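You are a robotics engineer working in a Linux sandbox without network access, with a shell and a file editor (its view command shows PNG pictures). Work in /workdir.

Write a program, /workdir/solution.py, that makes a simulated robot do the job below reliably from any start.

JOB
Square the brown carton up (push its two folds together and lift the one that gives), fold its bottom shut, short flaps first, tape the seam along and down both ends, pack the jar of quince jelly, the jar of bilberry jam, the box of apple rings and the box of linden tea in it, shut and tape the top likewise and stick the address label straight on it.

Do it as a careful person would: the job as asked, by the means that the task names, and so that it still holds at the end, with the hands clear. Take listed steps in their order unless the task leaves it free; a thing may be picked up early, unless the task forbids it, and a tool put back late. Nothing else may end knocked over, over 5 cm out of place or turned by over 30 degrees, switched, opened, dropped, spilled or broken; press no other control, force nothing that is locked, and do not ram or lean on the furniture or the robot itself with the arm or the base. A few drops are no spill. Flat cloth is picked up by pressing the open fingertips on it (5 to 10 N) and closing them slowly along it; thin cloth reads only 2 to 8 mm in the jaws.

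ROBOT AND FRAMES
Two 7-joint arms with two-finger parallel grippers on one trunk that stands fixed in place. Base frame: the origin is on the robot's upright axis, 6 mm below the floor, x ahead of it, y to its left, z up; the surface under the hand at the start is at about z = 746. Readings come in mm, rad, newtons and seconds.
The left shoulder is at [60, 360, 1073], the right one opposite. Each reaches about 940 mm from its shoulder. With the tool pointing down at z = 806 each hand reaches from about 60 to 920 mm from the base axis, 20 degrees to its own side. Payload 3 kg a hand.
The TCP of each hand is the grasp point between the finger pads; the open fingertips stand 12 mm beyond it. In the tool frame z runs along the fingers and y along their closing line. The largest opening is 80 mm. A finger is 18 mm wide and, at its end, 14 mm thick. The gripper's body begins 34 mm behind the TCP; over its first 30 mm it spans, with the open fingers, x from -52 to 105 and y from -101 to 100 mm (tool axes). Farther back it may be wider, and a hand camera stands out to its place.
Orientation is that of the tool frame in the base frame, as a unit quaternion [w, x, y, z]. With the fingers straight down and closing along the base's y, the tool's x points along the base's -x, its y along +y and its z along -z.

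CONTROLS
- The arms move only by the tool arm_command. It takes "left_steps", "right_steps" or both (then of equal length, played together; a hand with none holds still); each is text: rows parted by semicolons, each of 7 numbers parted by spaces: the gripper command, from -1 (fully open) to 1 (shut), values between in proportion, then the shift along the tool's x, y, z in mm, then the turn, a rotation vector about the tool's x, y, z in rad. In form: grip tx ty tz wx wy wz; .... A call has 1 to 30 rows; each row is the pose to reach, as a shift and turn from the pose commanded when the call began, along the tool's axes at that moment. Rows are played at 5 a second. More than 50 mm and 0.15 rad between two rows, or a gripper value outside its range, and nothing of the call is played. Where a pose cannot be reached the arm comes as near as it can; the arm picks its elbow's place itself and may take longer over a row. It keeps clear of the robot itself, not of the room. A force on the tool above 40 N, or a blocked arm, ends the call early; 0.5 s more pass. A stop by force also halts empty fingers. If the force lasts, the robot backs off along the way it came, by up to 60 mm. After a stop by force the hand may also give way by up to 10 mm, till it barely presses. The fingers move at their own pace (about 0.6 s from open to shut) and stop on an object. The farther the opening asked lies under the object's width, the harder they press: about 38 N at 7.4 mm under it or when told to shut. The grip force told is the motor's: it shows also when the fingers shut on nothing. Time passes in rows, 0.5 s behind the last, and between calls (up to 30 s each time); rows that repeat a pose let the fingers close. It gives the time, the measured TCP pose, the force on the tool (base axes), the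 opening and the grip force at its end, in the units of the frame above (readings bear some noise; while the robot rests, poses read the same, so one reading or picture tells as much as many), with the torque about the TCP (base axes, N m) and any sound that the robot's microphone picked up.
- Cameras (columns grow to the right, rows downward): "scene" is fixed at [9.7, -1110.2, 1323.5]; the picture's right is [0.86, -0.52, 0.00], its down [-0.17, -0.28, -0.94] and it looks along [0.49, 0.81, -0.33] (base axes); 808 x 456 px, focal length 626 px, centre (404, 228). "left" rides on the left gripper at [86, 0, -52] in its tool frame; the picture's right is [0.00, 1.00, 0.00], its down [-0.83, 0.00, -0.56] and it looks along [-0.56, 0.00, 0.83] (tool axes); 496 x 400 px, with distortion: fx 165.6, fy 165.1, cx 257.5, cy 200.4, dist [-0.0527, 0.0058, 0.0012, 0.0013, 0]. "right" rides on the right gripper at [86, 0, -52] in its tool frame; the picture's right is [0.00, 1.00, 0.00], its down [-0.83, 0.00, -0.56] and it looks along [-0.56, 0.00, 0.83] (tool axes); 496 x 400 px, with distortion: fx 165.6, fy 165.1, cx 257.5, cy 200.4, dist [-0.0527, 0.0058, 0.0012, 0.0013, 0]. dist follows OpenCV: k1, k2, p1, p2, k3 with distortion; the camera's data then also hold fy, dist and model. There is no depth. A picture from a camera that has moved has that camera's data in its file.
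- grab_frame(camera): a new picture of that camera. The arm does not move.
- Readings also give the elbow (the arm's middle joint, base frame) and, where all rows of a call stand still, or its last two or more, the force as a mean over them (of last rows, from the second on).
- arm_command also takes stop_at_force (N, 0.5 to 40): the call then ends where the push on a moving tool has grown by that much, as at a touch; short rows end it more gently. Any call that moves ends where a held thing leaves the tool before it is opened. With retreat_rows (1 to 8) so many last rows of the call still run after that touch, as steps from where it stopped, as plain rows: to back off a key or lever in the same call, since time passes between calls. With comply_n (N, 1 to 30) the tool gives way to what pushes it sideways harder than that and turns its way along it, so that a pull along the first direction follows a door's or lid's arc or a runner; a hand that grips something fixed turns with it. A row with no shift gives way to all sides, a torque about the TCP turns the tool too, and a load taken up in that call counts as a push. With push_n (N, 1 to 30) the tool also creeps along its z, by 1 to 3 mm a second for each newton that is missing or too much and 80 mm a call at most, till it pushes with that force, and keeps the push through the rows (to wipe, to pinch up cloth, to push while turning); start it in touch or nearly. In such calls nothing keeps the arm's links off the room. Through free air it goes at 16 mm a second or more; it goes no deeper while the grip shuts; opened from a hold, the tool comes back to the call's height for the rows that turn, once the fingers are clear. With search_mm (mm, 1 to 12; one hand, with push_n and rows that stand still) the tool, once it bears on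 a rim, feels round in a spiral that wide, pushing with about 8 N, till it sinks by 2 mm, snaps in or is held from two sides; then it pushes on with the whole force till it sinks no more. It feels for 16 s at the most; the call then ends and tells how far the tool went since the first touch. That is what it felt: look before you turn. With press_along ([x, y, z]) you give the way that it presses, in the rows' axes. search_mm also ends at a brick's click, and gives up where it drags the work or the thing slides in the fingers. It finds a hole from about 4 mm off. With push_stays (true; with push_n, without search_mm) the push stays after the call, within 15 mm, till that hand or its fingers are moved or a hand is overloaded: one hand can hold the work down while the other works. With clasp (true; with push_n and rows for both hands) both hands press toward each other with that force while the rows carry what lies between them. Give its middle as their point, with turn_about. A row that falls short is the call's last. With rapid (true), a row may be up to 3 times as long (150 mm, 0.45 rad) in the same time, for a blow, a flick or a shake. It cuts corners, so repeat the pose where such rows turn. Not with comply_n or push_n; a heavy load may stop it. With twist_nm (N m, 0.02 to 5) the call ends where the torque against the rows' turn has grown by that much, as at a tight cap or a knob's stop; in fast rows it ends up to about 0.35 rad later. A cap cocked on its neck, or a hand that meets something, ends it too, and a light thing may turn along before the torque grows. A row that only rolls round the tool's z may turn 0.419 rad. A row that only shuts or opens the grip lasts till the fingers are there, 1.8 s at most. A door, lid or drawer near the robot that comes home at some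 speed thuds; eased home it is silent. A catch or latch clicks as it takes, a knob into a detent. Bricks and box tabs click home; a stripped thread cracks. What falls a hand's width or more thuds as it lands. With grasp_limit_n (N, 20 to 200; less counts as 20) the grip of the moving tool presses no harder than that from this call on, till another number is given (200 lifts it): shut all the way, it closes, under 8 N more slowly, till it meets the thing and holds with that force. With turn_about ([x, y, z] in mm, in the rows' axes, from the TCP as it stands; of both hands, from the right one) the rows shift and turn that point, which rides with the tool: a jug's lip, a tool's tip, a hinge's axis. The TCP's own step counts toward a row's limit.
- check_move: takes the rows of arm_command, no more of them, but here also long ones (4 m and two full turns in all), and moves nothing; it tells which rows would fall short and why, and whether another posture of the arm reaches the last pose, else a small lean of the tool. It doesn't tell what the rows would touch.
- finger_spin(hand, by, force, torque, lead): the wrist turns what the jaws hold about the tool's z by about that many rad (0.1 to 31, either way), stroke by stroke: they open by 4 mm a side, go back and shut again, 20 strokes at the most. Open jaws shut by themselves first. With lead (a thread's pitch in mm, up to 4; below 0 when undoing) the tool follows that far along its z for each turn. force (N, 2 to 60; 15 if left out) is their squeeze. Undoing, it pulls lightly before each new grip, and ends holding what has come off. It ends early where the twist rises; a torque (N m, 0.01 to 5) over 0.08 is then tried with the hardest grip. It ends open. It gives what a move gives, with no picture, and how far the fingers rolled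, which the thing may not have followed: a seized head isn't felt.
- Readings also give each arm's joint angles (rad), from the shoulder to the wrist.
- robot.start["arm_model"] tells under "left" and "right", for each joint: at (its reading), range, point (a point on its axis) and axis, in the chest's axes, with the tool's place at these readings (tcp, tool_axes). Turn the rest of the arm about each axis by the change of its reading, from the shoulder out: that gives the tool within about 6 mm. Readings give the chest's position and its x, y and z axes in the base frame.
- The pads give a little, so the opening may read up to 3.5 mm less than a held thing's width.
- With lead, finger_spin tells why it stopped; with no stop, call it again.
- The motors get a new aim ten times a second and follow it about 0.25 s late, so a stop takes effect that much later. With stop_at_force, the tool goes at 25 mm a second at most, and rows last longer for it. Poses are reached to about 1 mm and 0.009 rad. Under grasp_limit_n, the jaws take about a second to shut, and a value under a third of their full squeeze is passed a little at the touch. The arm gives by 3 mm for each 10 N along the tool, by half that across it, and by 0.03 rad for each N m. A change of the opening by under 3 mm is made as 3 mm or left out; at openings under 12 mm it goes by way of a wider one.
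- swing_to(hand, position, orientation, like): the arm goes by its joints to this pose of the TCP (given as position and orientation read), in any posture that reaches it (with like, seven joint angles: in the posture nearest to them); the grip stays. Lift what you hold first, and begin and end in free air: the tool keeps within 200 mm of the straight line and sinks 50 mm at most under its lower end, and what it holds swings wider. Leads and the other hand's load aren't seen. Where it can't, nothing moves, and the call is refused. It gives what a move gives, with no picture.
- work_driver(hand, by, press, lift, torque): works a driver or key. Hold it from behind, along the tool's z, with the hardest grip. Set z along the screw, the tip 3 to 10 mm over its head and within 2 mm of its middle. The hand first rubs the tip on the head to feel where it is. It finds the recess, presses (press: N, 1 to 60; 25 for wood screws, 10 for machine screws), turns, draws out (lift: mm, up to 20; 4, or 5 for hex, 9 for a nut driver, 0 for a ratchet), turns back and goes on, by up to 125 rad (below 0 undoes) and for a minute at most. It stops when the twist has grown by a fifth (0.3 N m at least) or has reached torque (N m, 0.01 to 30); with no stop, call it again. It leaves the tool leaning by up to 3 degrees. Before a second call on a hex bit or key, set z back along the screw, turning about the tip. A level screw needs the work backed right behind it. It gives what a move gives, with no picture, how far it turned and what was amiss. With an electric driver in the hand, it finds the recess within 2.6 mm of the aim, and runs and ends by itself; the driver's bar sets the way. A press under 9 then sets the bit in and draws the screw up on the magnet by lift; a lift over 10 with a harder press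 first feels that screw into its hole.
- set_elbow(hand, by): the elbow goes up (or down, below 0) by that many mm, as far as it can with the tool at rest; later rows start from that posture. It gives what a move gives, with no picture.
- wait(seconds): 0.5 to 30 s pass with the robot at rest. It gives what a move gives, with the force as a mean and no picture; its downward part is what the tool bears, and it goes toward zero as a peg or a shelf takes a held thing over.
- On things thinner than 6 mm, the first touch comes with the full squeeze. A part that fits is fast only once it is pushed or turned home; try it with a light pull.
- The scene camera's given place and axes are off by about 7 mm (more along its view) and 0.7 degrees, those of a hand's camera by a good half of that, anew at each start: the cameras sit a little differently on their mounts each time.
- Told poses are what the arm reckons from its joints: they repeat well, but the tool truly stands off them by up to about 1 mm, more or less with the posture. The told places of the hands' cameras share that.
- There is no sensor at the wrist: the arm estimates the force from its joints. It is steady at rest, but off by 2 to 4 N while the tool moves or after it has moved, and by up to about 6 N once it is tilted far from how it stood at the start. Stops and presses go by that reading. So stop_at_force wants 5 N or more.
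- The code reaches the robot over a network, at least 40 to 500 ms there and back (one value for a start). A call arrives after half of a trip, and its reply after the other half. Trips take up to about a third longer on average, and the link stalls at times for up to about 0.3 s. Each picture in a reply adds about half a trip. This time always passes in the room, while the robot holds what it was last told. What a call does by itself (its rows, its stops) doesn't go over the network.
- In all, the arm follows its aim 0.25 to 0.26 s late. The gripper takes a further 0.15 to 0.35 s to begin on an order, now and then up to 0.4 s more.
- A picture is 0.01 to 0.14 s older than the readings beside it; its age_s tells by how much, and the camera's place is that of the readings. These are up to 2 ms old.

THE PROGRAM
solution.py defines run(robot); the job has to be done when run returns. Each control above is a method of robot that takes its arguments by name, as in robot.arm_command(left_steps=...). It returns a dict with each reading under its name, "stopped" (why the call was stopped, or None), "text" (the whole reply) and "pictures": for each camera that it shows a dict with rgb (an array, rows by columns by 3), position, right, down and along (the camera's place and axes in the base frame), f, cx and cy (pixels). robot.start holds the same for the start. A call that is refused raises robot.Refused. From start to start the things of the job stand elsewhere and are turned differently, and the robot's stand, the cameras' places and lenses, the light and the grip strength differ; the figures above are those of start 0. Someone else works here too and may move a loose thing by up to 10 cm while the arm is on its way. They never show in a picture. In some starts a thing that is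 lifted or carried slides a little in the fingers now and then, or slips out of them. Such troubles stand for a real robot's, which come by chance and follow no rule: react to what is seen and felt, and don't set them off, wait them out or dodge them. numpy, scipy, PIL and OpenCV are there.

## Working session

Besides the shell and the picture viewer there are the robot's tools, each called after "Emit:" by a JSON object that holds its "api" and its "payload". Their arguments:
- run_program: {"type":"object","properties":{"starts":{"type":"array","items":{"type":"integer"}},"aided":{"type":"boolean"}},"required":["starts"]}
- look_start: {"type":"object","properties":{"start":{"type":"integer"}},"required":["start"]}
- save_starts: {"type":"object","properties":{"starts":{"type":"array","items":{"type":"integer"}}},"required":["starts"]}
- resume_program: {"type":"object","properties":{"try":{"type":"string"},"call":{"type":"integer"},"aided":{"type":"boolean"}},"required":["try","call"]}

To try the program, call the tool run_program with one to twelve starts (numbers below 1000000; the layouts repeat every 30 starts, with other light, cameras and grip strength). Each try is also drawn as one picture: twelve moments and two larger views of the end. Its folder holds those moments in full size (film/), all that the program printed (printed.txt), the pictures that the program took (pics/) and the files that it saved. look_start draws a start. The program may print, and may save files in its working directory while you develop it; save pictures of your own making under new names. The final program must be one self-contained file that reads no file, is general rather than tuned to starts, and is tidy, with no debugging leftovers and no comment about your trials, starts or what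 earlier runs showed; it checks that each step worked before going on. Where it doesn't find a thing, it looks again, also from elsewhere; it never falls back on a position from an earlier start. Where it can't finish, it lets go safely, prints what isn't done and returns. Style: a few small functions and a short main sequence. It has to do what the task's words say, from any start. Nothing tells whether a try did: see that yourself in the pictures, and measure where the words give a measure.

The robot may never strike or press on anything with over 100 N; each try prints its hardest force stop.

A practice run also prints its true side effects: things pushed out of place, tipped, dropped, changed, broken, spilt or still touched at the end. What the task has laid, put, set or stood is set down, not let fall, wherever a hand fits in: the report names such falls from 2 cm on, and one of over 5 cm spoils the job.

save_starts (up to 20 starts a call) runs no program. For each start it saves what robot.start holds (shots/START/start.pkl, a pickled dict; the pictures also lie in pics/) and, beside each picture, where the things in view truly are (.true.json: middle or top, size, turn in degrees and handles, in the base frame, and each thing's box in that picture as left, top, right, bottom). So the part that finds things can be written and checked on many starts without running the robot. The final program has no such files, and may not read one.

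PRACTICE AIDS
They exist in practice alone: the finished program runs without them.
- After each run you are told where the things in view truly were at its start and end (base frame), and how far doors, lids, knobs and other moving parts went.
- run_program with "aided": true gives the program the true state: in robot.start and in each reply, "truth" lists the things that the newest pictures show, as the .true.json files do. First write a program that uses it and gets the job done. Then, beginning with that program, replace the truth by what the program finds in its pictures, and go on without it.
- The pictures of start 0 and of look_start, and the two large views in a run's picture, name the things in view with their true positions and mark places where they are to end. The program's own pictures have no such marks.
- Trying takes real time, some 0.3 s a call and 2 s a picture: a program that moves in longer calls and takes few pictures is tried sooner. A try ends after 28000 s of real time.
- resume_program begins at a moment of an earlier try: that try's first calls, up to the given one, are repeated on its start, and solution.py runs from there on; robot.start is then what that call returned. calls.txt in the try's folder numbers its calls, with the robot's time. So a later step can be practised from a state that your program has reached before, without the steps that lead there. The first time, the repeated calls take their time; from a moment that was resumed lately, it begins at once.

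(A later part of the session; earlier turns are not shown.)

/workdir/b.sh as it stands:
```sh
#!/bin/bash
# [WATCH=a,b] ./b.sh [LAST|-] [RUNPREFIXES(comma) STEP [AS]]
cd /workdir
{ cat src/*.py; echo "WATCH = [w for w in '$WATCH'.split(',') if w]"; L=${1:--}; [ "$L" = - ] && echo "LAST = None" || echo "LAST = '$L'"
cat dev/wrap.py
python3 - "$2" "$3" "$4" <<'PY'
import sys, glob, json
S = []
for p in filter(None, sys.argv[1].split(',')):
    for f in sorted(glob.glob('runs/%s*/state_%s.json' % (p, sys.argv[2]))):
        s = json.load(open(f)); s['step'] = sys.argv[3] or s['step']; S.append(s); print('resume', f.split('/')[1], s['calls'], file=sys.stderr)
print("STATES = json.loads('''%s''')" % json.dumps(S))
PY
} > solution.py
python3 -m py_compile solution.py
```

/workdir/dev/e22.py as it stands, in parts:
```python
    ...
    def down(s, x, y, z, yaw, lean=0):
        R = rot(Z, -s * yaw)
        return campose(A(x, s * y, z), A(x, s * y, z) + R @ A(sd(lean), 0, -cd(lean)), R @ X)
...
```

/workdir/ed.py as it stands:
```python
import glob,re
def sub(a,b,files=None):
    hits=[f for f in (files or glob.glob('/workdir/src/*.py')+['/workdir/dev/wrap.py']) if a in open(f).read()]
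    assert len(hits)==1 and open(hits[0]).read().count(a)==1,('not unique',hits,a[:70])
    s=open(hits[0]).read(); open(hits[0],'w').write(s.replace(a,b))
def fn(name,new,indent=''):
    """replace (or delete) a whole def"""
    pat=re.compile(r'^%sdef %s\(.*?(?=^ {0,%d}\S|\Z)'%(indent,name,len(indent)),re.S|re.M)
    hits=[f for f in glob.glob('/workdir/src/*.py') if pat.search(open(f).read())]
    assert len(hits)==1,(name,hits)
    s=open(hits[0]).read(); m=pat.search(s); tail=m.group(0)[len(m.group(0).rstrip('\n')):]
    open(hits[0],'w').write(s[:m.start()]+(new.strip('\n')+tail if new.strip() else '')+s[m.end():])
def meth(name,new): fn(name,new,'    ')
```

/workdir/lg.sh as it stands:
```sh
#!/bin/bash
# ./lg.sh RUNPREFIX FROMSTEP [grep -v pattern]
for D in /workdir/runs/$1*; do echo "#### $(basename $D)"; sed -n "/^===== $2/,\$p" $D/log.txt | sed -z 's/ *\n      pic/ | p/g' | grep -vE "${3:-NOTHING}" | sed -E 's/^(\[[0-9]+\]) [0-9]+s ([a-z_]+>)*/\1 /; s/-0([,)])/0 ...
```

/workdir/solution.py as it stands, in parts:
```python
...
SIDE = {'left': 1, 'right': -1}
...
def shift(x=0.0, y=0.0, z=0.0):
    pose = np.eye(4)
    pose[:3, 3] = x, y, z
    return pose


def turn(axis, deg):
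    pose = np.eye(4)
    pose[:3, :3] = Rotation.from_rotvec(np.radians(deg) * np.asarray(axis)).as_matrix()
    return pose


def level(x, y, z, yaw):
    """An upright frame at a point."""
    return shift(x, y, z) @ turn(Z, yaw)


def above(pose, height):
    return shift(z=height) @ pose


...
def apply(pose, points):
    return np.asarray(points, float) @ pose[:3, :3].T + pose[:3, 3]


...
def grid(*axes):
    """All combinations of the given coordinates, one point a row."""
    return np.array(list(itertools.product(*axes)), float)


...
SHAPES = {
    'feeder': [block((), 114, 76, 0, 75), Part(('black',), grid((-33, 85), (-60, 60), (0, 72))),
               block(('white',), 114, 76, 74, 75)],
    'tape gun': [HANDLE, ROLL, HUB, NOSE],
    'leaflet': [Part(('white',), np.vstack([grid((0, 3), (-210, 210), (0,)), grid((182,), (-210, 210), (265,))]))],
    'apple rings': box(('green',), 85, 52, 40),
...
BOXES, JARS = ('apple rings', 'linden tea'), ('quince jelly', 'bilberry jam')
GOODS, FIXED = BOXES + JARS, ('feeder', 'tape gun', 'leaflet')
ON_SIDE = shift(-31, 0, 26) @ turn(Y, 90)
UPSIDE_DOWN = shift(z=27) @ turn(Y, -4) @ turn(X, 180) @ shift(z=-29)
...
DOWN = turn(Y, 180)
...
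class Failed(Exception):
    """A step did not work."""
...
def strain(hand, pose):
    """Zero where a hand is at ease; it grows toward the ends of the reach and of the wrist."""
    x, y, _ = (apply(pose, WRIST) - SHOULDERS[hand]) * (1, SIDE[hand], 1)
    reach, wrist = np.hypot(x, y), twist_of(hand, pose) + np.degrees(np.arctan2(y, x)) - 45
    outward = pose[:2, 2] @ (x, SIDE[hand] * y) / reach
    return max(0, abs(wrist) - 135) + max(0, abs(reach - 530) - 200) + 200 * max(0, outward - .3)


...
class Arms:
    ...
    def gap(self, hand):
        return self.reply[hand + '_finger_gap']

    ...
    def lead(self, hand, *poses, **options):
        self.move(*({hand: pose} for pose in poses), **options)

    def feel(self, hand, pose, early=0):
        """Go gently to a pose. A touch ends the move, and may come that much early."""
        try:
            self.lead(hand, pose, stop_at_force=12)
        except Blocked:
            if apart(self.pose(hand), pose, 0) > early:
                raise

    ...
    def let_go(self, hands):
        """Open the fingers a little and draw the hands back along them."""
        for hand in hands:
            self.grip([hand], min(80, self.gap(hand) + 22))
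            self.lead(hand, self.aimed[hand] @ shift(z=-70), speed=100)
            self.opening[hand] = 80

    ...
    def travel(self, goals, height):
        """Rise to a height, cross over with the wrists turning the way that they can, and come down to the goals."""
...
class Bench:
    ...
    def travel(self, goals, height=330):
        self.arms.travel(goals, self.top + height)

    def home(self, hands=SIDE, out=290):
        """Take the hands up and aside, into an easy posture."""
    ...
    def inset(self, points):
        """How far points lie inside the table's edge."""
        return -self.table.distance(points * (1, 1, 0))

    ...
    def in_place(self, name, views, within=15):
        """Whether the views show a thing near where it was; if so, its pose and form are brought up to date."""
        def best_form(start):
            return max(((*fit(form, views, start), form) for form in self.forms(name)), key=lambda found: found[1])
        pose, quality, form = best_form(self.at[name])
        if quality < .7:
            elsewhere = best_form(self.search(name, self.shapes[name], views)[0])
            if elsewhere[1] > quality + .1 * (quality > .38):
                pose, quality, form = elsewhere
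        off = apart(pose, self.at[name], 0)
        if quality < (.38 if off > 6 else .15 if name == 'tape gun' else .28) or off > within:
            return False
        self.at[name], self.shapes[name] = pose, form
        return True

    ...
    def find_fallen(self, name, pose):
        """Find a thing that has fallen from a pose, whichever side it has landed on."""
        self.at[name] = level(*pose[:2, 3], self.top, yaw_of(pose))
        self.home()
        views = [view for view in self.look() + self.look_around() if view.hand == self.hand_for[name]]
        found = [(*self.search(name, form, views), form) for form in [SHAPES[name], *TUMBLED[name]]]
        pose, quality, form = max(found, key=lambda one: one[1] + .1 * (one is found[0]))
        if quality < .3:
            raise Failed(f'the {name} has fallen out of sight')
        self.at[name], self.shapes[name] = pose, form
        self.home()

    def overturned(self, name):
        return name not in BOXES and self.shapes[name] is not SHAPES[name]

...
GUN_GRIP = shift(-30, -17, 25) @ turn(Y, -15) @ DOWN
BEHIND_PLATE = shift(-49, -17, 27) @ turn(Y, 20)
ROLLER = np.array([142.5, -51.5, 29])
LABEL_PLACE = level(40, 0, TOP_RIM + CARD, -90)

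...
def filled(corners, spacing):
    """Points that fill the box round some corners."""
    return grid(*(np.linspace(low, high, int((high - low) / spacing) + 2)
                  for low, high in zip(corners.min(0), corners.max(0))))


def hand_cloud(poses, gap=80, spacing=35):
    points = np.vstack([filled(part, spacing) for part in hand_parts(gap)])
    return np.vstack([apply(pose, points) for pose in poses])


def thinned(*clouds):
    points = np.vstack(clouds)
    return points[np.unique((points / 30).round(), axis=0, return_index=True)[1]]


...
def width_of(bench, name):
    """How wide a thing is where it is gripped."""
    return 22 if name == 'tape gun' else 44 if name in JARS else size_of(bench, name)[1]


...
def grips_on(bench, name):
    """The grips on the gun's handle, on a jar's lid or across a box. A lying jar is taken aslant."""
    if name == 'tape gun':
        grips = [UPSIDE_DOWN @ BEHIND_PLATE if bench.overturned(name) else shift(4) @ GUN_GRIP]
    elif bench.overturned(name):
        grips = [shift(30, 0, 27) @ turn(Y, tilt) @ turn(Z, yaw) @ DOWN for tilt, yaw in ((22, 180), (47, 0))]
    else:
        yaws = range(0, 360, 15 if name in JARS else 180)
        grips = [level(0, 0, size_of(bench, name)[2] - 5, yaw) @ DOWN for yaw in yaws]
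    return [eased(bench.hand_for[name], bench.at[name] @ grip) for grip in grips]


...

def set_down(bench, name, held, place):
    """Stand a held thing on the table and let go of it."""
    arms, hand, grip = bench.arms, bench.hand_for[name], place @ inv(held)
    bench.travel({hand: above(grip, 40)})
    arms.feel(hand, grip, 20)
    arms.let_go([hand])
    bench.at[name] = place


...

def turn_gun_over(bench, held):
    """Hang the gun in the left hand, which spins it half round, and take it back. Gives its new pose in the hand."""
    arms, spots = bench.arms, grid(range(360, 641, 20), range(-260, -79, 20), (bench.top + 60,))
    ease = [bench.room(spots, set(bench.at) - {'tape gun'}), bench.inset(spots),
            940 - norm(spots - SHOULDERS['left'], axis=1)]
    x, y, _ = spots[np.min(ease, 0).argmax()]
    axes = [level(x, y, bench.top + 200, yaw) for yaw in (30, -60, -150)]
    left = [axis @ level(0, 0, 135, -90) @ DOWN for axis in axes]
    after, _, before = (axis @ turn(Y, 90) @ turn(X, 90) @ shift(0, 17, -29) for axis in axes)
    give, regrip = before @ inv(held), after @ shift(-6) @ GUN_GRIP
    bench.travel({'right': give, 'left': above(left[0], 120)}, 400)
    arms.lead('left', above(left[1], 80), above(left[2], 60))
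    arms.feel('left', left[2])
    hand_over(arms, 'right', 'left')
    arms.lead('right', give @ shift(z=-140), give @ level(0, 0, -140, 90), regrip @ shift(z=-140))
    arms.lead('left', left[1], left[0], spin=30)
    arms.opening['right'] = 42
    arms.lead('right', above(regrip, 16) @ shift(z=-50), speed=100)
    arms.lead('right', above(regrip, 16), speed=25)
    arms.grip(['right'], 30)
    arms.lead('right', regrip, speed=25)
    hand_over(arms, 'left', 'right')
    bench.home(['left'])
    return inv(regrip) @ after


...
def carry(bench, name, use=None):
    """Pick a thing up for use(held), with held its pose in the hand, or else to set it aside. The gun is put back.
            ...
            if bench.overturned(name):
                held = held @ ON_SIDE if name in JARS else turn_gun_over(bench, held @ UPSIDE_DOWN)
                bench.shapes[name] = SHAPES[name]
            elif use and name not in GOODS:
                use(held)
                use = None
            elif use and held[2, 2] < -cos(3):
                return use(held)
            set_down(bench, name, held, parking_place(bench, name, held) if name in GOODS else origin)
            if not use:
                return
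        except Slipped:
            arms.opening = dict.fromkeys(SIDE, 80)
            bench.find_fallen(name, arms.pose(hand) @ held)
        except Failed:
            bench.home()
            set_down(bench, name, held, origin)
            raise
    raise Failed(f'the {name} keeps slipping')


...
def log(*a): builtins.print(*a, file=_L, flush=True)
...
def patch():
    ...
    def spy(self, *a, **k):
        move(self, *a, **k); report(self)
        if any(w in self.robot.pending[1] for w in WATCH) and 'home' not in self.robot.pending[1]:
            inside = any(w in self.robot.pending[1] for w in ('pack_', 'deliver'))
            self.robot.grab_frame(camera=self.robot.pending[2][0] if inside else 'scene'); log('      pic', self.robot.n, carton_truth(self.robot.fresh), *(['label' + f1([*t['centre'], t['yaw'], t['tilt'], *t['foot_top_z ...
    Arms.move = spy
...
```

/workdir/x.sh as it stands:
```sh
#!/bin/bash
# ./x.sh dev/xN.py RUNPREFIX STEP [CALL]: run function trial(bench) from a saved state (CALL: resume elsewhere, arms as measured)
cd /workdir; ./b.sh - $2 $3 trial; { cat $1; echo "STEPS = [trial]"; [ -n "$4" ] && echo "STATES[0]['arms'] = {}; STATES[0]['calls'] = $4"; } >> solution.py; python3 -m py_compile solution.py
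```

Emit:
{"api": "resume_program", "payload": {"try": "075_start21", "call": 488, "aided": true}}

```text
start 21: the program ran to its end; ended at 1224 s after 198 calls; force stops 0; side effects: none; picture: runs/076_start21/film.png
truly, at the start (base frame, mm): brown carton middle [518.0, 54.0, 735.0], turned -95.0 degrees; jar of quince jelly middle [436.0, 308.0, 764.0], turned 138.0 degrees; brown carton inside top [474.0, 58.0, 822.0], turned -95.0 degrees; jar of bilberry jam middle [519.0, -285.0, 764.0], turned -165.0 degrees; box of apple rings middle [379.0, -296.0, 753.0], turned -99.0 degrees; box of linden tea middle [500.0, 223.0, 751.0], turned -88.0 degrees; address label middle [672.0, 272.0, 808.0], turned -95.0 degrees; label feeder middle [698.0, 270.0, 771.0], turned -95.0 degrees; brown carton back wall middle [504.0, -116.0, 745.0], turned to 178.0 degrees (shut 90.0, open 0.0); brown carton right wall middle [501.0, -151.0, 738.0], turned to 2.0 degrees (shut 90.0, open 0.0); brown carton back bottom flap middle [411.0, -108.0, 745.0], turned to 0.0 degrees (shut 90.0, open 0.0); brown carton back top flap middle [598.0, -123.0, 745.0], turned to 0.0 degrees (shut 90.0, open 0.0); brown carton right top flap middle [591.0, -158.0, 738.0], turned to -0.0 degrees (shut 90.0, open 0.0); brown carton front bottom flap middle [425.0, 62.0, 735.0], turned to 0.0 degrees (shut 90.0, open 0.0); brown carton front top flap middle [612.0, 46.0, 735.0], turned to 0.0 degrees (shut 90.0, open 0.0); brown carton left wall middle [521.0, 89.0, 742.0], turned to 2.0 degrees (shut 90.0, open 0.0)
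truly, at the end (base frame, mm): brown carton middle [483.0, 179.0, 785.0], turned 9.0 degrees; address label middle [672.0, 272.0, 808.0], turned -95.0 degrees; brown carton front top flap middle [489.0, 145.0, 863.0], turned to 52.2 degrees (shut 90.0, open 0.0); brown carton left top flap middle [422.0, 83.0, 833.0], turned to 88.9 degrees (shut 90.0, open 0.0); brown carton right top flap middle [578.0, 105.0, 833.0], turned to 88.9 degrees (shut 90.0, open 0.0); brown carton back top flap middle [512.0, 42.0, 863.0], turned to 52.3 degrees (shut 90.0, open 0.0); brown carton left wall middle [380.0, 74.0, 786.0], turned to 87.7 degrees (shut 90.0, open 0.0); label feeder middle [698.0, 270.0, 771.0], turned -95.0 degrees; blue tape gun middle [405.0, -538.0, 760.0], turned 111.0 degrees; brown carton back wall middle [517.0, 9.0, 786.0], turned to 92.3 degrees (shut 90.0, open 0.0)
truly, parts that move: brown carton back wall turns from 90 (shut) to 0 (open) degrees: 178 at the start, 84.9 to 178 on the way, 92.3 at the end; brown carton right wall turns from 90 (shut) to 0 (open) degrees: 2 at the start, 2 to 95.1 on the way, 87.7 at the end; brown carton back bottom flap turns from 90 (shut) to 0 (open) degrees: 0 at the start, -1.5 to 90.3 on the way, 89.9 at the end; brown carton back top flap turns from 90 (shut) to 0 (open) degrees: 0 at the start, -0.4 to 90.3 on the way, 52.3 at the end; brown carton right top flap turns from 90 (shut) to 0 (open) degrees: -0 at the start, -0 to 92.2 on the way, 88.9 at the end; brown carton front bottom flap turns from 90 (shut) to 0 (open) degrees: 0 at the start, -2.4 to 90.3 on the way, 89.9 at the end; brown carton front top flap turns from 90 (shut) to 0 (open) degrees: 0 at the start, -0.3 to 90.3 on the way, 52.2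 at the end; brown carton left wall turns from 90 (shut) to 0 (open) degrees: 2 at the start, 2 to 95.1 on the way, 87.7 at the end
FAILED trial
```

```bash
cd /workdir; W=200 ./lg.sh 076 trial | sed -E 's/ (S|ft=|fb=|lt=|bt=|rt=|w=88)[^g]*gun/ gun/' | head -50
```

```text
#### 076_start21
===== trial call 488 t 932.1
CHECK fallen tape gun (0.17,0.37) True (309,125,65) (431.2,-506.4,119.9) true ['(429,-507,760,121,176)']
[515] travel:971 R(441,-558,843) g80 
 [516] see tape gun False (.36,.35) (431.2,-506.4,119.9) true (423,-512,761,120,175)
 [521] see tape gun False (.37,.36) (431.2,-506.4,119.9) true (421,-514,761,120,174)
 [542] see tape gun True (.41,.39) (422.3,-517.1,118.1) true None
[543] travel:971 R(430,-568,843) g80 
 [544] see tape gun False (.34,.32) (422.3,-517.1,118.1) true (415,-522,761,118,174)
 [549] see tape gun False (.36,.36) (422.3,-517.1,118.1) true (414,-524,760,118,176)
 [570] see tape gun False (.34,.36) (422.3,-517.1,118.1) true None
RETRY trial: the tape gun is not to be seen
[571] grip:512 L(600,144,1098) g80 
[572] let_go:513 L(599,144,1168) g80 
[573] grip:512 R(600,-144,1098) g80 
[574] let_go:513 R(599,-144,1168) g80 
CHECK fallen tape gun (0.12,0.38) True (309,125,65) (404.3,-536.2,114.5) true ['(401,-536,760,115,174)']
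[604] travel:971 R(409,-588,843) g80 
 [605] see tape gun True (.38,.40) (403.4,-537.2,113.3) true (403,-536,760,115,176)
[606] travel:952 R(413,-604,803) g42 
 [607] see tape gun True (.39,.40) (403.8,-537.3,112.6) true (403,-536,760,115,176)
[608] feel:500 R(413,-604,758) g42 
[609] grip:958 R(413,-604,758) g30 
[610] close_in:959 R(407,-589,758) g30 
[611] grip:960 R(407,-589,758) g22 
[612] carry:1051 R(407,-589,858) g22 
[614] travel:1016 L(520,-180,1187) g80 R(521,-182,982) e(0,0,0) F(-1,0,-6) g22 | p 615 lb=90 gun(502,-184,931,118,84)
[616] turn_gun_over:1017 L(520,-180,1159) g80 ## left hand out of reach, approached as far as the arm can: row 10 (row 10: the arm would meet the other arm; short by 5.0 mm and 0.175 rad)
 q [[0.527, 0.595, 0.543, 1.068, -0.297, 1.548, -1.182], [0.593, 0.403, -0.641, 2.051, 1.101, 1.798, -2.594]]
[620] travel:986 R(407,-589,798) g22 
[621] feel:500 R(407,-591,760) e(0,-2,2) F(-1,-5,6) g22 
[622] grip:512 R(407,-591,760) e(0,-2,2) F(-1,-2,2) g44 
[623] let_go:513 R(418,-615,822) g44 
RETRY trial: a pose was out of reach
[624] grip:512 L(470,290,1062) g80 
[625] let_go:513 L(470,290,1133) g80 
[626] grip:512 R(418,-615,822) g66 
[627] let_go:513 R(428,-642,887) g66 
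CHECK fallen tape gun (0.16,0.43) True (309,125,65) (404.7,-538.6,111.1) true ['(404,-537,760,113,176)']
[657] travel:971 R(406,-591,844) g80 
 [658] see tape gun True (.39,.39) (404.9,-538.6,111.3) true (404,-537,760,113,176)
[659] travel:952 R(412,-605,803) g42 
 [660] see tape gun True (.38,.38) (404.9,-539.1,110.6) true (404,-537,760,113,176)
[661] feel:500 R(411,-606,758) g42 
[662] grip:958 R(412,-606,758) g30 
[663] close_in:959 R(406,-591,758) g30 
[664] grip:960 R(406,-591,758) g22 
[665] carry:1051 R(406,-591,858) g22 
[667] travel:1016 L(520,-180,1188) g80 R(521,-181,982) g22 | p 668 lb=90 gun(502,-183,932,121,84)
[669] turn_gun_over:1017 L(520,-180,1159) g80 ## left hand out of reach, approached as far as the arm can: row 10 (row 10: the arm would meet the other arm; short by 5.0 mm and 0.175 rad)
```

```bash
cd /workdir && python3 - <<'E'
from ed import *
fn('hand_over','')
fn('turn_gun_over','''
def turn_gun_over(bench, held):
    """Pass the overturned gun to the left hand, which takes it from the other side and lays it down."""
    arms, name = bench.arms, 'tape gun'
    space = thinned(*(filled(part.corners, 30) for part in SHAPES[name]), hand_cloud([SECOND_GRIP]))

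    def cost(place):
        room = bench.room(apply(place, space), set(bench.at) - {name}).min()
        return strain('left', place @ SECOND_GRIP) - min(room, bench.inset(place[:3, 3]) - 40)
    places = grid(range(400, 701, 30), range(-330, -119, 30), (bench.top,), range(-20, 101, 20))
    place = min((level(*place) for place in places), key=cost)
    hanging = shift(*place[:2, 3], bench.top + 260) @ turn(Y, 90) @ turn(X, -90)
    bench.travel({'right': hanging @ inv(held), 'left': hanging @ SECOND_GRIP @ shift(z=-90)})
    arms.lead('left', hanging @ SECOND_GRIP, speed=50)
    arms.grip(['left'], 0)
    if abs(arms.gap('left') - width_of(bench, name)) > 5:
        arms.let_go(['left'])
        raise Failed('the left hand has missed the gun')
    arms.let_go(['right'])
    bench.shapes[name] = SHAPES[name]
    arms.lead('right', shift(y=-150) @ arms.aimed['right'])
    bench.home(['right'], 560)
    set_down(bench, name, inv(SECOND_GRIP), place, 'left')
    bench.home(['left'])
''')
sub("""BEHIND_PLATE = shift(-49, -17, 27) @ turn(Y, 20)
""","""BEHIND_PLATE = shift(-49, -17, 27) @ turn(Y, 20)
SECOND_GRIP = shift(-78, -17, 26) @ turn(Y, -20) @ turn(Z, 180) @ DOWN
""")
fn('set_down','''
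def set_down(bench, name, held, place, hand):
    """Stand a held thing on the table and let go of it."""
    grip = place @ inv(held)
    bench.travel({hand: above(grip, 40)})
    bench.arms.feel(hand, grip, 20)
    bench.arms.let_go([hand])
    bench.at[name] = place
''')
sub("""            if bench.overturned(name):
                held = held @ ON_SIDE if name in JARS else turn_gun_over(bench, held @ UPSIDE_DOWN)
                bench.shapes[name] = SHAPES[name]
""","""            if bench.overturned(name) and name in JARS:
                bench.shapes[name], held = SHAPES[name], held @ ON_SIDE
            elif bench.overturned(name):
                turn_gun_over(bench, held @ UPSIDE_DOWN)
                continue
""")
sub("if name in GOODS else origin)","if name in GOODS else origin, hand)")
sub("set_down(bench, name, held, origin)\n","set_down(bench, name, held, origin, hand)\n")
sub("""        if quality < (.38 if off > 6 else .15 if name == 'tape gun' else .28) or off > within:
""","""        if quality < (.38 if off > 6 else .28) - .13 * (name == 'tape gun') or off > within:
""")
sub("        if quality < .3:\n            raise Failed(f'the {name} has fallen","        if quality < .27:\n            raise Failed(f'the {name} has fallen")
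E
cat > dev/x21.py <<'E'
def trial(bench):
    bench.at['carton'] = bench.spots['taping']
    bench.arms.opening = dict.fromkeys(SIDE, 80)
    origin = bench.at['tape gun']
    try:
        bench.find_fallen('tape gun', origin)
        carry(bench, 'tape gun')
    except Failed as e: log('FAILED', e)
E
sed -i 's/        carry(bench, .tape gun.)/        g = take(bench, "tape gun"); bench.arms.lead("right", above(g, 100), speed=100); turn_gun_over(bench, inv(g) @ bench.at["tape gun"] @ UPSIDE_DOWN); g = take(bench, "tape gun"); set_down(bench, "tape gun", inv(g) @ bench.at["tape gun"], origin, "right")/' dev/x21.py
WATCH=turn_gun_over,set_down ./x.sh dev/x21.py 075_start21 tape_top 488; sed -i "s/if t and 'over' in self.robot.pending\[1\]/if t/" solution.py
```

```text
resume 075_start21 450
```

Emit:
{"api": "resume_program", "payload": {"try": "075_start21", "call": 488, "aided": true}}

```text
start 21: the program ran to its end; ended at 997 s after 48 calls; force stops 0; side effects: parcel gun is still touched; picture: runs/077_start21/film.png
truly, at the start (base frame, mm): brown carton middle [518.0, 54.0, 735.0], turned -95.0 degrees; jar of quince jelly middle [436.0, 308.0, 764.0], turned 138.0 degrees; brown carton inside top [474.0, 58.0, 822.0], turned -95.0 degrees; jar of bilberry jam middle [519.0, -285.0, 764.0], turned -165.0 degrees; box of apple rings middle [379.0, -296.0, 753.0], turned -99.0 degrees; box of linden tea middle [500.0, 223.0, 751.0], turned -88.0 degrees; address label middle [672.0, 272.0, 808.0], turned -95.0 degrees; label feeder middle [698.0, 270.0, 771.0], turned -95.0 degrees; brown carton back wall middle [504.0, -116.0, 745.0], turned to 178.0 degrees (shut 90.0, open 0.0); brown carton right wall middle [501.0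, -151.0, 738.0], turned to 2.0 degrees (shut 90.0, open 0.0); brown carton back bottom flap middle [411.0, -108.0, 745.0], turned to 0.0 degrees (shut 90.0, open 0.0); brown carton back top flap middle [598.0, -123.0, 745.0], turned to 0.0 degrees (shut 90.0, open 0.0); brown carton right top flap middle [591.0, -158.0, 738.0], turned to -0.0 degrees (shut 90.0, open 0.0); brown carton front bottom flap middle [425.0, 62.0, 735.0], turned to 0.0 degrees (shut 90.0, open 0.0); brown carton front top flap middle [612.0, 46.0, 735.0], turned to 0.0 degrees (shut 90.0, open 0.0); brown carton left wall middle [521.0, 89.0, 742.0], turned to 2.0 degrees (shut 90.0, open 0.0)
truly, at the end (base frame, mm): blue tape gun middle [490.0, -303.0, 989.0], turned 90.0 degrees; brown carton back top flap middle [512.0, 42.0, 863.0], turned to 52.3 degrees (shut 90.0, open 0.0); brown carton back wall middle [517.0, 9.0, 786.0], turned to 92.3 degrees (shut 90.0, open 0.0); brown carton left top flap middle [422.0, 83.0, 833.0], turned to 88.9 degrees (shut 90.0, open 0.0); brown carton front top flap middle [489.0, 145.0, 863.0], turned to 52.2 degrees (shut 90.0, open 0.0)
truly, parts that move: brown carton back wall turns from 90 (shut) to 0 (open) degrees: 178 at the start, 92.3 to 178 on the way, 92.3 at the end; brown carton right wall turns from 90 (shut) to 0 (open) degrees: 2 at the start, 2 to 87.7 on the way, 87.7 at the end; brown carton back bottom flap turns from 90 (shut) to 0 (open) degrees: 0 at the start, 0 to 89.9 on the way, 89.9 at the end; brown carton back top flap turns from 90 (shut) to 0 (open) degrees: 0 at the start, 0 to 52.3 on the way, 52.3 at the end; brown carton right top flap turns from 90 (shut) to 0 (open) degrees: -0 at the start, -0 to 88.9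 on the way, 88.9 at the end; brown carton front bottom flap turns from 90 (shut) to 0 (open) degrees: 0 at the start, 0 to 0 on the way, 0 at the end; brown carton front top flap turns from 90 (shut) to 0 (open) degrees: 0 at the start, 0 to 52.2 on the way, 52.2 at the end; brown carton left wall turns from 90 (shut) to 0 (open) degrees: 2 at the start, 2 to 87.7 on the way, 87.7 at the end
```

```bash
cd /workdir; W=260 ./lg.sh 077 trial | sed -E 's/ (S|ft=|fb=|lt=|bt=|rt=|w=88|lb=|rb=|bb=)[^g]*gun/ gun/' | head -50
```

```text
#### 077_start21
===== trial call 488 t 933.2
[489] travel:661 L(469,290,1063) g80 R(469,-289,1063) g80 ## heard: thud
CHECK fallen tape gun (0.78,0.37) False (306,125,51) (573.3,-464.2,35.2) true ['(574,-462,762,35,0)']
[515] travel:972 R(561,-493,842) g80 
 [516] see tape gun True (.42,.42) (572.8,-464.2,34.5) true (574,-462,762,35,0)
[517] travel:953 R(548,-502,802) g42 
 [518] see tape gun True (.22,.22) (573.8,-460.7,35.7) true (574,-462,762,35,0)
[519] feel:500 R(550,-499,758) g42 
[520] grip:959 R(550,-499,758) g30 
[521] close_in:960 R(563,-490,758) g30 
[522] grip:961 R(563,-490,758) g22 
[523] trial:1678 R(562,-490,858) g22 
[524] travel:1018 L(507,-219,1101) g80 R(473,-301,1018) g22 | p 525 gun(490,-302,989,91,95)
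[526] turn_gun_over:1019 L(512,-293,1072) e(5,11,2) F(-1,24,4) g80 | p 527 gun(491,-312,989,88,98)
[528] grip:1020 L(500,-298,1072) e(-7,6,1) F(-23,22,3) g0 | p 529 gun(494,-315,989,116,98)
[530] grip:512 L(502,-287,1072) e(-5,17,1) F(3,8,0) g21 | p 531 gun(489,-307,989,104,96)
[532] let_go:513 L(507,-238,1094) g22 | p 533 gun(490,-303,989,90,94)
FAILED the left hand has missed the gun
===== end call 533 t 996.5
END S ft=52 bt=52 w=88 c(500.0,94.0,785.5) yaw-81
```

```bash
cd /workdir && ls && wc src/*.py && cat x.sh b.sh && cat dev/x21.py && ls runs | tail -20
```

```text
__pycache__
b.sh
dev
ed.py
last.sh
lg.sh
mk.sh
pics
runs
shots
show.py
sm.sh
solution.py
src
src_c8
start0
tmp
x.sh
   87   293  2159 src/a_geo.py
   91   650  4619 src/b_shapes.py
  192  1295 10336 src/c_vision.py
  181   952  7761 src/d_arms.py
  174  1033  8736 src/e_bench.py
   82   596  3864 src/f_poses.py
  269  1650 13208 src/g_plan.py
  176   909  8496 src/h_carton.py
   98   568  4344 src/i_tape.py
   56   233  2159 src/j_pack.py
   86   459  3756 src/k_label.py
   38   137  1326 src/z_main.py
 1530  8775 70764 total
#!/bin/bash
# ./x.sh dev/xN.py RUNPREFIX STEP [CALL]: run function trial(bench) from a saved state (CALL: resume elsewhere, arms as measured)
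cd /workdir; ./b.sh - $2 $3 trial; { cat $1; echo "STEPS = [trial]"; [ -n "$4" ] && echo "STATES[0]['arms'] = {}; STATES[0]['calls'] = $4"; } >> solution.py; python3 -m py_compile solution.py
#!/bin/bash
# [WATCH=a,b] ./b.sh [LAST|-] [RUNPREFIXES(comma) STEP [AS]]
cd /workdir
{ cat src/*.py; echo "WATCH = [w for w in '$WATCH'.split(',') if w]"; L=${1:--}; [ "$L" = - ] && echo "LAST = None" || echo "LAST = '$L'"
cat dev/wrap.py
python3 - "$2" "$3" "$4" <<'PY'
import sys, glob, json
S = []
for p in filter(None, sys.argv[1].split(',')):
    for f in sorted(glob.glob('runs/%s*/state_%s.json' % (p, sys.argv[2]))):
        s = json.load(open(f)); s['step'] = sys.argv[3] or s['step']; S.append(s); print('resume', f.split('/')[1], s['calls'], file=sys.stderr)
print("STATES = json.loads('''%s''')" % json.dumps(S))
PY
} > solution.py
python3 -m py_compile solution.py
def trial(bench):
    bench.at['carton'] = bench.spots['taping']
    bench.arms.opening = dict.fromkeys(SIDE, 80)
    origin = bench.at['tape gun']
    try:
        bench.find_fallen('tape gun', origin)
        g = take(bench, "tape gun"); bench.arms.lead("right", above(g, 100), speed=100); turn_gun_over(bench, inv(g) @ bench.at["tape gun"] @ UPSIDE_DOWN); g = take(bench, "tape gun"); set_down(bench, "tape gun", inv(g) @ bench.at["tape gun"], origin, "right")
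    except Failed as e: log('FAILED', e)
074_start2
074_start20
074_start21
074_start25
074_start53
074_start56
075_start21
075_start31
075_start35
075_start37
075_start38
075_start42
075_start45
075_start46
075_start49
075_start52
075_start57
075_start59
076_start21
077_start21
```

```bash
cd /workdir && cat src/g_plan.py src/z_main.py
```

```text
# ------------------------------------------------------------------ where to work

# The places (x, y, yaw) of the carton at which the arms can do each part of the work, and the ideal one.
# For taping they lie on an arc about the right shoulder, where neither the wrist nor the elbow comes to its end.
PLACES = {'squaring': ([(x, y, yaw) for x, y, yaw in grid(range(435, 631, 15), range(-80, 141, 15), range(-18, 19, 3))
                        if x - max(6 * yaw, -3 * yaw) > 430], (530, 50, 0)),
          'folding': (grid(range(440, 601, 10), range(-90, 61, 10), (0,)), (510, 0, 0)),
          'taping': ([(60 + r * cos(a), r * sin(a) - 360, a + 54) for r in range(620, 671, 10) for a in range(34, 58)],
                     (510, 90, 99))}


def filled(corners, spacing):
    """Points that fill the box round some corners."""
    return grid(*(np.linspace(low, high, int((high - low) / spacing) + 2)
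                  for low, high in zip(corners.min(0), corners.max(0))))


def hand_cloud(poses, gap=80, spacing=35):
    points = np.vstack([filled(part, spacing) for part in hand_parts(gap)])
    return np.vstack([apply(pose, points) for pose in poses])


def thinned(*clouds):
    points = np.vstack(clouds)
    return points[np.unique((points / 30).round(), axis=0, return_index=True)[1]]


def spaces():
    """The space that each part of the work takes up, as points in the carton's frame."""
    squaring = [*both(fold_side).values(), fold_push('left', 92), flap_tuck(80), *both(clasp, 105, -45, 25).values()]
    folding = [pose for poses in (both(clasp, 104, -180, 25), both(clasp, 86, 0, 25),
                                  both(long_pinch, 70, frame=shift(z=WALL))) for pose in poses.values()]
    labelling = [turn(Z, 90) @ above(LABEL_PLACE, 18) @ label_pinch(tilt=9)]
    taping = [level(0, 0, TOP_RIM + CARD, -90) @ gun_at(*place) for place in (TO_FAR_END[-1], CUT[0], CUT[-1])]
    gun = apply(inv(GUN_GRIP), np.vstack([part.corners for part in SHAPES['tape gun']]))
    return {'squaring': thinned(apply(inv(FLAT_TO_TUBE), filled(FLAT[0].corners, 30)), hand_cloud(squaring)),
            'folding': thinned(*(disc(0, 0, r, 10, 100) for r in (50, 100, 152)), hand_cloud(folding + labelling)),
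            'taping': thinned(filled(TOP_UP[0].corners, 30), *(apply(pose, gun) for pose in taping), hand_cloud(taping))}


def choose_spot(bench, space, places, ideal):
    """The place near the ideal one that keeps a space clear of what stays put, with the carton well on the table."""
    def cost(place):
        spot = level(*place[:2], bench.top, place[2])
        room = bench.room(apply(spot, space), FIXED).min()
        tight = max(0, 25 - room) + 3 * max(0, 8 - room) + 2 * max(0, 115 - bench.inset(spot[:3, 3]))
        return tight + norm(np.subtract(place, ideal) * (1, 1, 6)) / 12
    x, y, yaw = min(places, key=cost)
    return level(x, y, bench.top, yaw)


def slide_path(bench, start, goal):
    """Poses that take the flat carton to a goal, by the way that keeps it farthest from what stays put."""
    sheet = filled(FLAT[0].corners, 30)[::2]
    spin = wrap(yaw_of(goal) - yaw_of(start))

    def path(x, y, part):
        via = shift(x, y) @ start @ turn(Z, part * spin)
        return [between(a, b, t) for a, b in ((start, via), (via, goal)) for t in np.linspace(1 / 6, 1, 6)]

    def cost(poses):
        room = bench.room(np.array([apply(pose, sheet) for pose in poses]), FIXED).min(1)
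        middles = np.array([start, *poses])[:, :3, 3]
        return (np.sum(np.maximum(0, 20 - room) ** 2) + np.sum(np.maximum(0, 100 - bench.inset(middles)) ** 2)
                + norm(np.diff(middles, axis=0), axis=1).sum())
    return min((path(*via) for via in grid(range(-120, 81, 40), range(-120, 121, 40), (0, .5))), key=cost)


def plan(bench):
    """Choose where to square, fold and tape the carton. Gives the points that have to be clear for that."""
    space = spaces()
    bench.spots = {work: choose_spot(bench, space[work], *PLACES[work]) for work in space}
    start = bench.at['carton']
    path = [start] + slide_path(bench, start, bench.spots['squaring'] @ inv(FLAT_TO_TUBE))
    return np.vstack([apply(bench.spots[work], space[work]) for work in space]
                     + [thinned(*(apply(pose, filled(FLAT[0].corners, 30)) for pose in path))])


# ------------------------------------------------------------------ carrying the goods


def size_of(bench, name):
    return np.ptp(np.vstack([part.corners for part in bench.shapes[name]]), axis=0)


def width_of(bench, name):
    """How wide a thing is where it is gripped."""
    return 22 if name == 'tape gun' else 44 if name in JARS else size_of(bench, name)[1]


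def grip_room(bench, name, grip):
    """The least distance of the open hand at a grip from any other thing, or from a wall beside the table."""
    points = hand_cloud([grip, above(grip, 60)], width_of(bench, name) + 20, 20)
    sideways = bench.inset(points * Y + bench.table.corners.mean(0) * X)
    return min(bench.room(points, set(bench.at) - {name}).min(), sideways.min() + 80)


def grip_cost(bench, name, grip):
    """Near zero for a grip that is easy to reach, shuts level and leaves room to every other thing."""
    hand, room = bench.hand_for[name], grip_room(bench, name, grip)
    return (strain(hand, grip) + abs(twist_of(hand, grip) - 20) / 90 + 50 * abs(grip[2, 1])
            + max(0, 15 - room) + 10 * max(0, 7 - room))


def grips_on(bench, name):
    """The grips on the gun's handle, on a jar's lid or across a box. A lying jar is taken aslant."""
    if name == 'tape gun':
        grips = [UPSIDE_DOWN @ BEHIND_PLATE if bench.overturned(name) else shift(4) @ GUN_GRIP]
    elif bench.overturned(name):
        grips = [shift(30, 0, 27) @ turn(Y, tilt) @ turn(Z, yaw) @ DOWN for tilt, yaw in ((22, 180), (47, 0))]
    else:
        yaws = range(0, 360, 15 if name in JARS else 180)
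        grips = [level(0, 0, size_of(bench, name)[2] - 5, yaw) @ DOWN for yaw in yaws]
    return [eased(bench.hand_for[name], bench.at[name] @ grip) for grip in grips]


def choose_grip(bench, name):
    return min(grips_on(bench, name), key=lambda grip: grip_cost(bench, name, grip))


def drag_clear(bench, name, grip):
    """Drag a thing under the shut fingertips to where there is room for a grip."""
    arms, hand, start = bench.arms, bench.hand_for[name], bench.at[name]
    body = apply(start, filled(bench.shapes[name][0].corners, 25))

    def cost(way):
        room = bench.room(body + np.linspace(way / 6, way, 6)[:, None], set(bench.at) - {name}).min(1)
        tight = np.maximum(0, 6 - room).sum() + max(0, 50 - bench.inset(start[:3, 3] + way))
        return 5 * tight + grip_cost(bench, name, shift(*way) @ grip) + norm(way) / 10
    way = shift(*min(grid(range(-140, 141, 20), range(-140, 141, 20), (0,)), key=cost))
    press = min((start @ tips((0, 0, size_of(bench, name)[2]), turn(Z, yaw) @ DOWN) for yaw in range(0, 360, 30)),
                key=lambda pose: grip_cost(bench, name, pose))
    arms.opening[hand] = 0
    bench.travel({hand: above(press, 12)}, 150)
    arms.lead(hand, press, speed=10)
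    press = arms.bear([hand], 2.5)[hand]
    arms.lead(hand, way @ press, above(way @ press, 60), speed=50)
    bench.at[name] = way @ start


def close_in(bench, name):
    """Come down round a thing and shut the fingers; the gun's handle is slid along till its roll bears on them."""
    arms, hand, width = bench.arms, bench.hand_for[name], width_of(bench, name)
    back = shift(*bench.at[name][:3, 0] * (0 if name in GOODS else -16))
    arms.opening[hand] = width + 20
    bench.travel({hand: above(back @ choose_grip(bench, name), 45)}, 130)
    if not bench.in_place(name, bench.look([hand]), within=6):
        raise Blocked(f'the {name} has moved')
    grip = min(grips_on(bench, name), key=lambda pose: apart(pose, arms.aimed[hand]))
    arms.feel(hand, back @ grip)
    if name not in GOODS:
        arms.grip([hand], width + 8)
        arms.lead(hand, grip, speed=25)
    arms.grip([hand], 0, 20 if name in GOODS else 200)
    if abs(arms.gap(hand) - width) > 5:
        raise Blocked(f'the {name} is not between the fingers')
    return grip


def take(bench, name):
    """Grip a thing, wherever it has got to meanwhile. Gives the grip."""
    arms, hand = bench.arms, bench.hand_for[name]
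    for _ in range(6):
        arms.opening[hand] = 80
        bench.approach(name, lambda: {hand: above(choose_grip(bench, name), 85)})
        grip = choose_grip(bench, name)
        try:
            if name not in BOXES or grip_room(bench, name, grip) > 4:
                return close_in(bench, name)
            drag_clear(bench, name, grip)
        except Blocked:
            arms.let_go([hand])
            bench.locate(name)
    raise Failed(f'the {name} could not be gripped')


def set_down(bench, name, held, place, hand):
    """Stand a held thing on the table and let go of it."""
    grip = place @ inv(held)
    bench.travel({hand: above(grip, 40)})
    bench.arms.feel(hand, grip, 20)
    bench.arms.let_go([hand])
    bench.at[name] = place


def parking_place(bench, name, held):
    """A place for a held thing near by, well on the table and out of the way."""
    start = bench.at[name]
    places = grid(range(280, 960, 20), SIDE[bench.hand_for[name]] * np.arange(0, 700, 20), (bench.top,))
    others, inset = bench.room(places + Z * 10, set(bench.at) - {name}), bench.inset(places)
    reach = norm((places - SHOULDERS[bench.hand_for[name]])[:, :2], axis=1)
    cost = (4 * np.maximum(0, 75 - KDTree(bench.busy).query(places + Z * 45)[0]) + np.maximum(0, 85 - others)
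            + 4 * np.maximum(0, 40 - inset) + np.maximum(0, 150 - inset) / 4 + np.maximum(0, reach - 720)
            + norm(places - start[:3, 3], axis=1) / 30)
    options = [(cost[i] + abs(spin) / 40, level(*places[i], yaw_of(start) + spin))
               for i in np.argsort(cost)[:80:2] for spin in range(-180, 180, 30)]
    return min(options, key=lambda option: option[0] + 2 * grip_cost(bench, name, option[1] @ inv(held)))[1]


def turn_gun_over(bench, held):
    """Pass the overturned gun to the left hand, which takes it from the other side and lays it down."""
    arms, name = bench.arms, 'tape gun'
    space = thinned(*(filled(part.corners, 30) for part in SHAPES[name]), hand_cloud([SECOND_GRIP]))

    def cost(place):
        room = bench.room(apply(place, space), set(bench.at) - {name}).min()
        return strain('left', place @ SECOND_GRIP) - min(room, bench.inset(place[:3, 3]) - 40)
    places = grid(range(400, 701, 30), range(-330, -119, 30), (bench.top,), range(-20, 101, 20))
    place = min((level(*place) for place in places), key=cost)
    hanging = shift(*place[:2, 3], bench.top + 260) @ turn(Y, 90) @ turn(X, -90)
    bench.travel({'right': hanging @ inv(held), 'left': hanging @ SECOND_GRIP @ shift(z=-90)})
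    arms.lead('left', hanging @ SECOND_GRIP, speed=50)
    arms.grip(['left'], 0)
    if abs(arms.gap('left') - width_of(bench, name)) > 5:
        arms.let_go(['left'])
        raise Failed('the left hand has missed the gun')
    arms.let_go(['right'])
    bench.shapes[name] = SHAPES[name]
    arms.lead('right', shift(y=-150) @ arms.aimed['right'])
    bench.home(['right'], 560)
    set_down(bench, name, inv(SECOND_GRIP), place, 'left')
    bench.home(['left'])


def carry(bench, name, use=None):
    """Pick a thing up for use(held), with held its pose in the hand, or else to set it aside. The gun is put back.

    What slips is fetched again, and what had to be taken askew is set down for a fresh grip before it is used.
    """
    arms, hand, origin = bench.arms, bench.hand_for[name], None
    for _ in range(7):
        grip = take(bench, name)
        held = inv(grip) @ bench.at[name]
        origin = bench.at[name] if origin is None else origin
        try:
            arms.lead(hand, above(grip, 100), speed=100)
            if bench.overturned(name) and name in JARS:
                bench.shapes[name], held = SHAPES[name], held @ ON_SIDE
            elif bench.overturned(name):
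                turn_gun_over(bench, held @ UPSIDE_DOWN)
                continue
            elif use and name not in GOODS:
                use(held)
                use = None
            elif use and held[2, 2] < -cos(3):
                return use(held)
            set_down(bench, name, held, parking_place(bench, name, held) if name in GOODS else origin, hand)
            if not use:
                return
        except Slipped:
            arms.opening = dict.fromkeys(SIDE, 80)
            bench.find_fallen(name, arms.pose(hand) @ held)
        except Failed:
            bench.home()
            set_down(bench, name, held, origin, hand)
            raise
    raise Failed(f'the {name} keeps slipping')


def make_room(bench):
    """Set aside the goods that stand where the work is to be done, or nearly out of reach."""
    bench.busy = plan(bench)
    for name in sorted(GOODS, key=lambda name: -size_of(bench, name)[2]):
        if bench.room(bench.busy, [name]).min() < 18 or stretch(bench.hand_for[name], choose_grip(bench, name)) > 680:
            bench.home()
            carry(bench, name)
            bench.locate(name)


# ------------------------------------------------------------------ the job

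STEPS = [survey, make_room, square_up, stand_up, fold_bottom, tape_bottom, turn_over, pack, fold_top, tape_top,
         stick_label, press_label]


def clear_hands(bench):
    """Let go of everything; what a hand carries is first lowered till it stands."""
    arms = bench.arms
    for hand in SIDE:
        with suppress(Failed):
            if arms.gap(hand) > 15 and arms.reply[hand + '_finger_force'] > 8:
                arms.feel(hand, above(arms.aimed[hand], bench.top + 20 - arms.aimed[hand][2, 3]))
        with suppress(Failed):
            arms.let_go([hand])
    with suppress(Failed):
        bench.home()


def attempt(bench, act):
    """Do a step, and try again with the hands cleared if it fails. Tells whether it is done."""
    for _ in range(3):
        try:
            act(bench)
            return True
        except Failed as failure:
            print(f'{act.__name__}: {failure}')
        clear_hands(bench)
    return False


def run(robot):
    bench = Bench(robot)
    for index, act in enumerate(STEPS):
        if not attempt(bench, act):
            print('Not done:', ', '.join(rest.__name__.replace('_', ' ') for rest in STEPS[index:]))
            return
    print('The carton is packed, taped and labelled.')
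```

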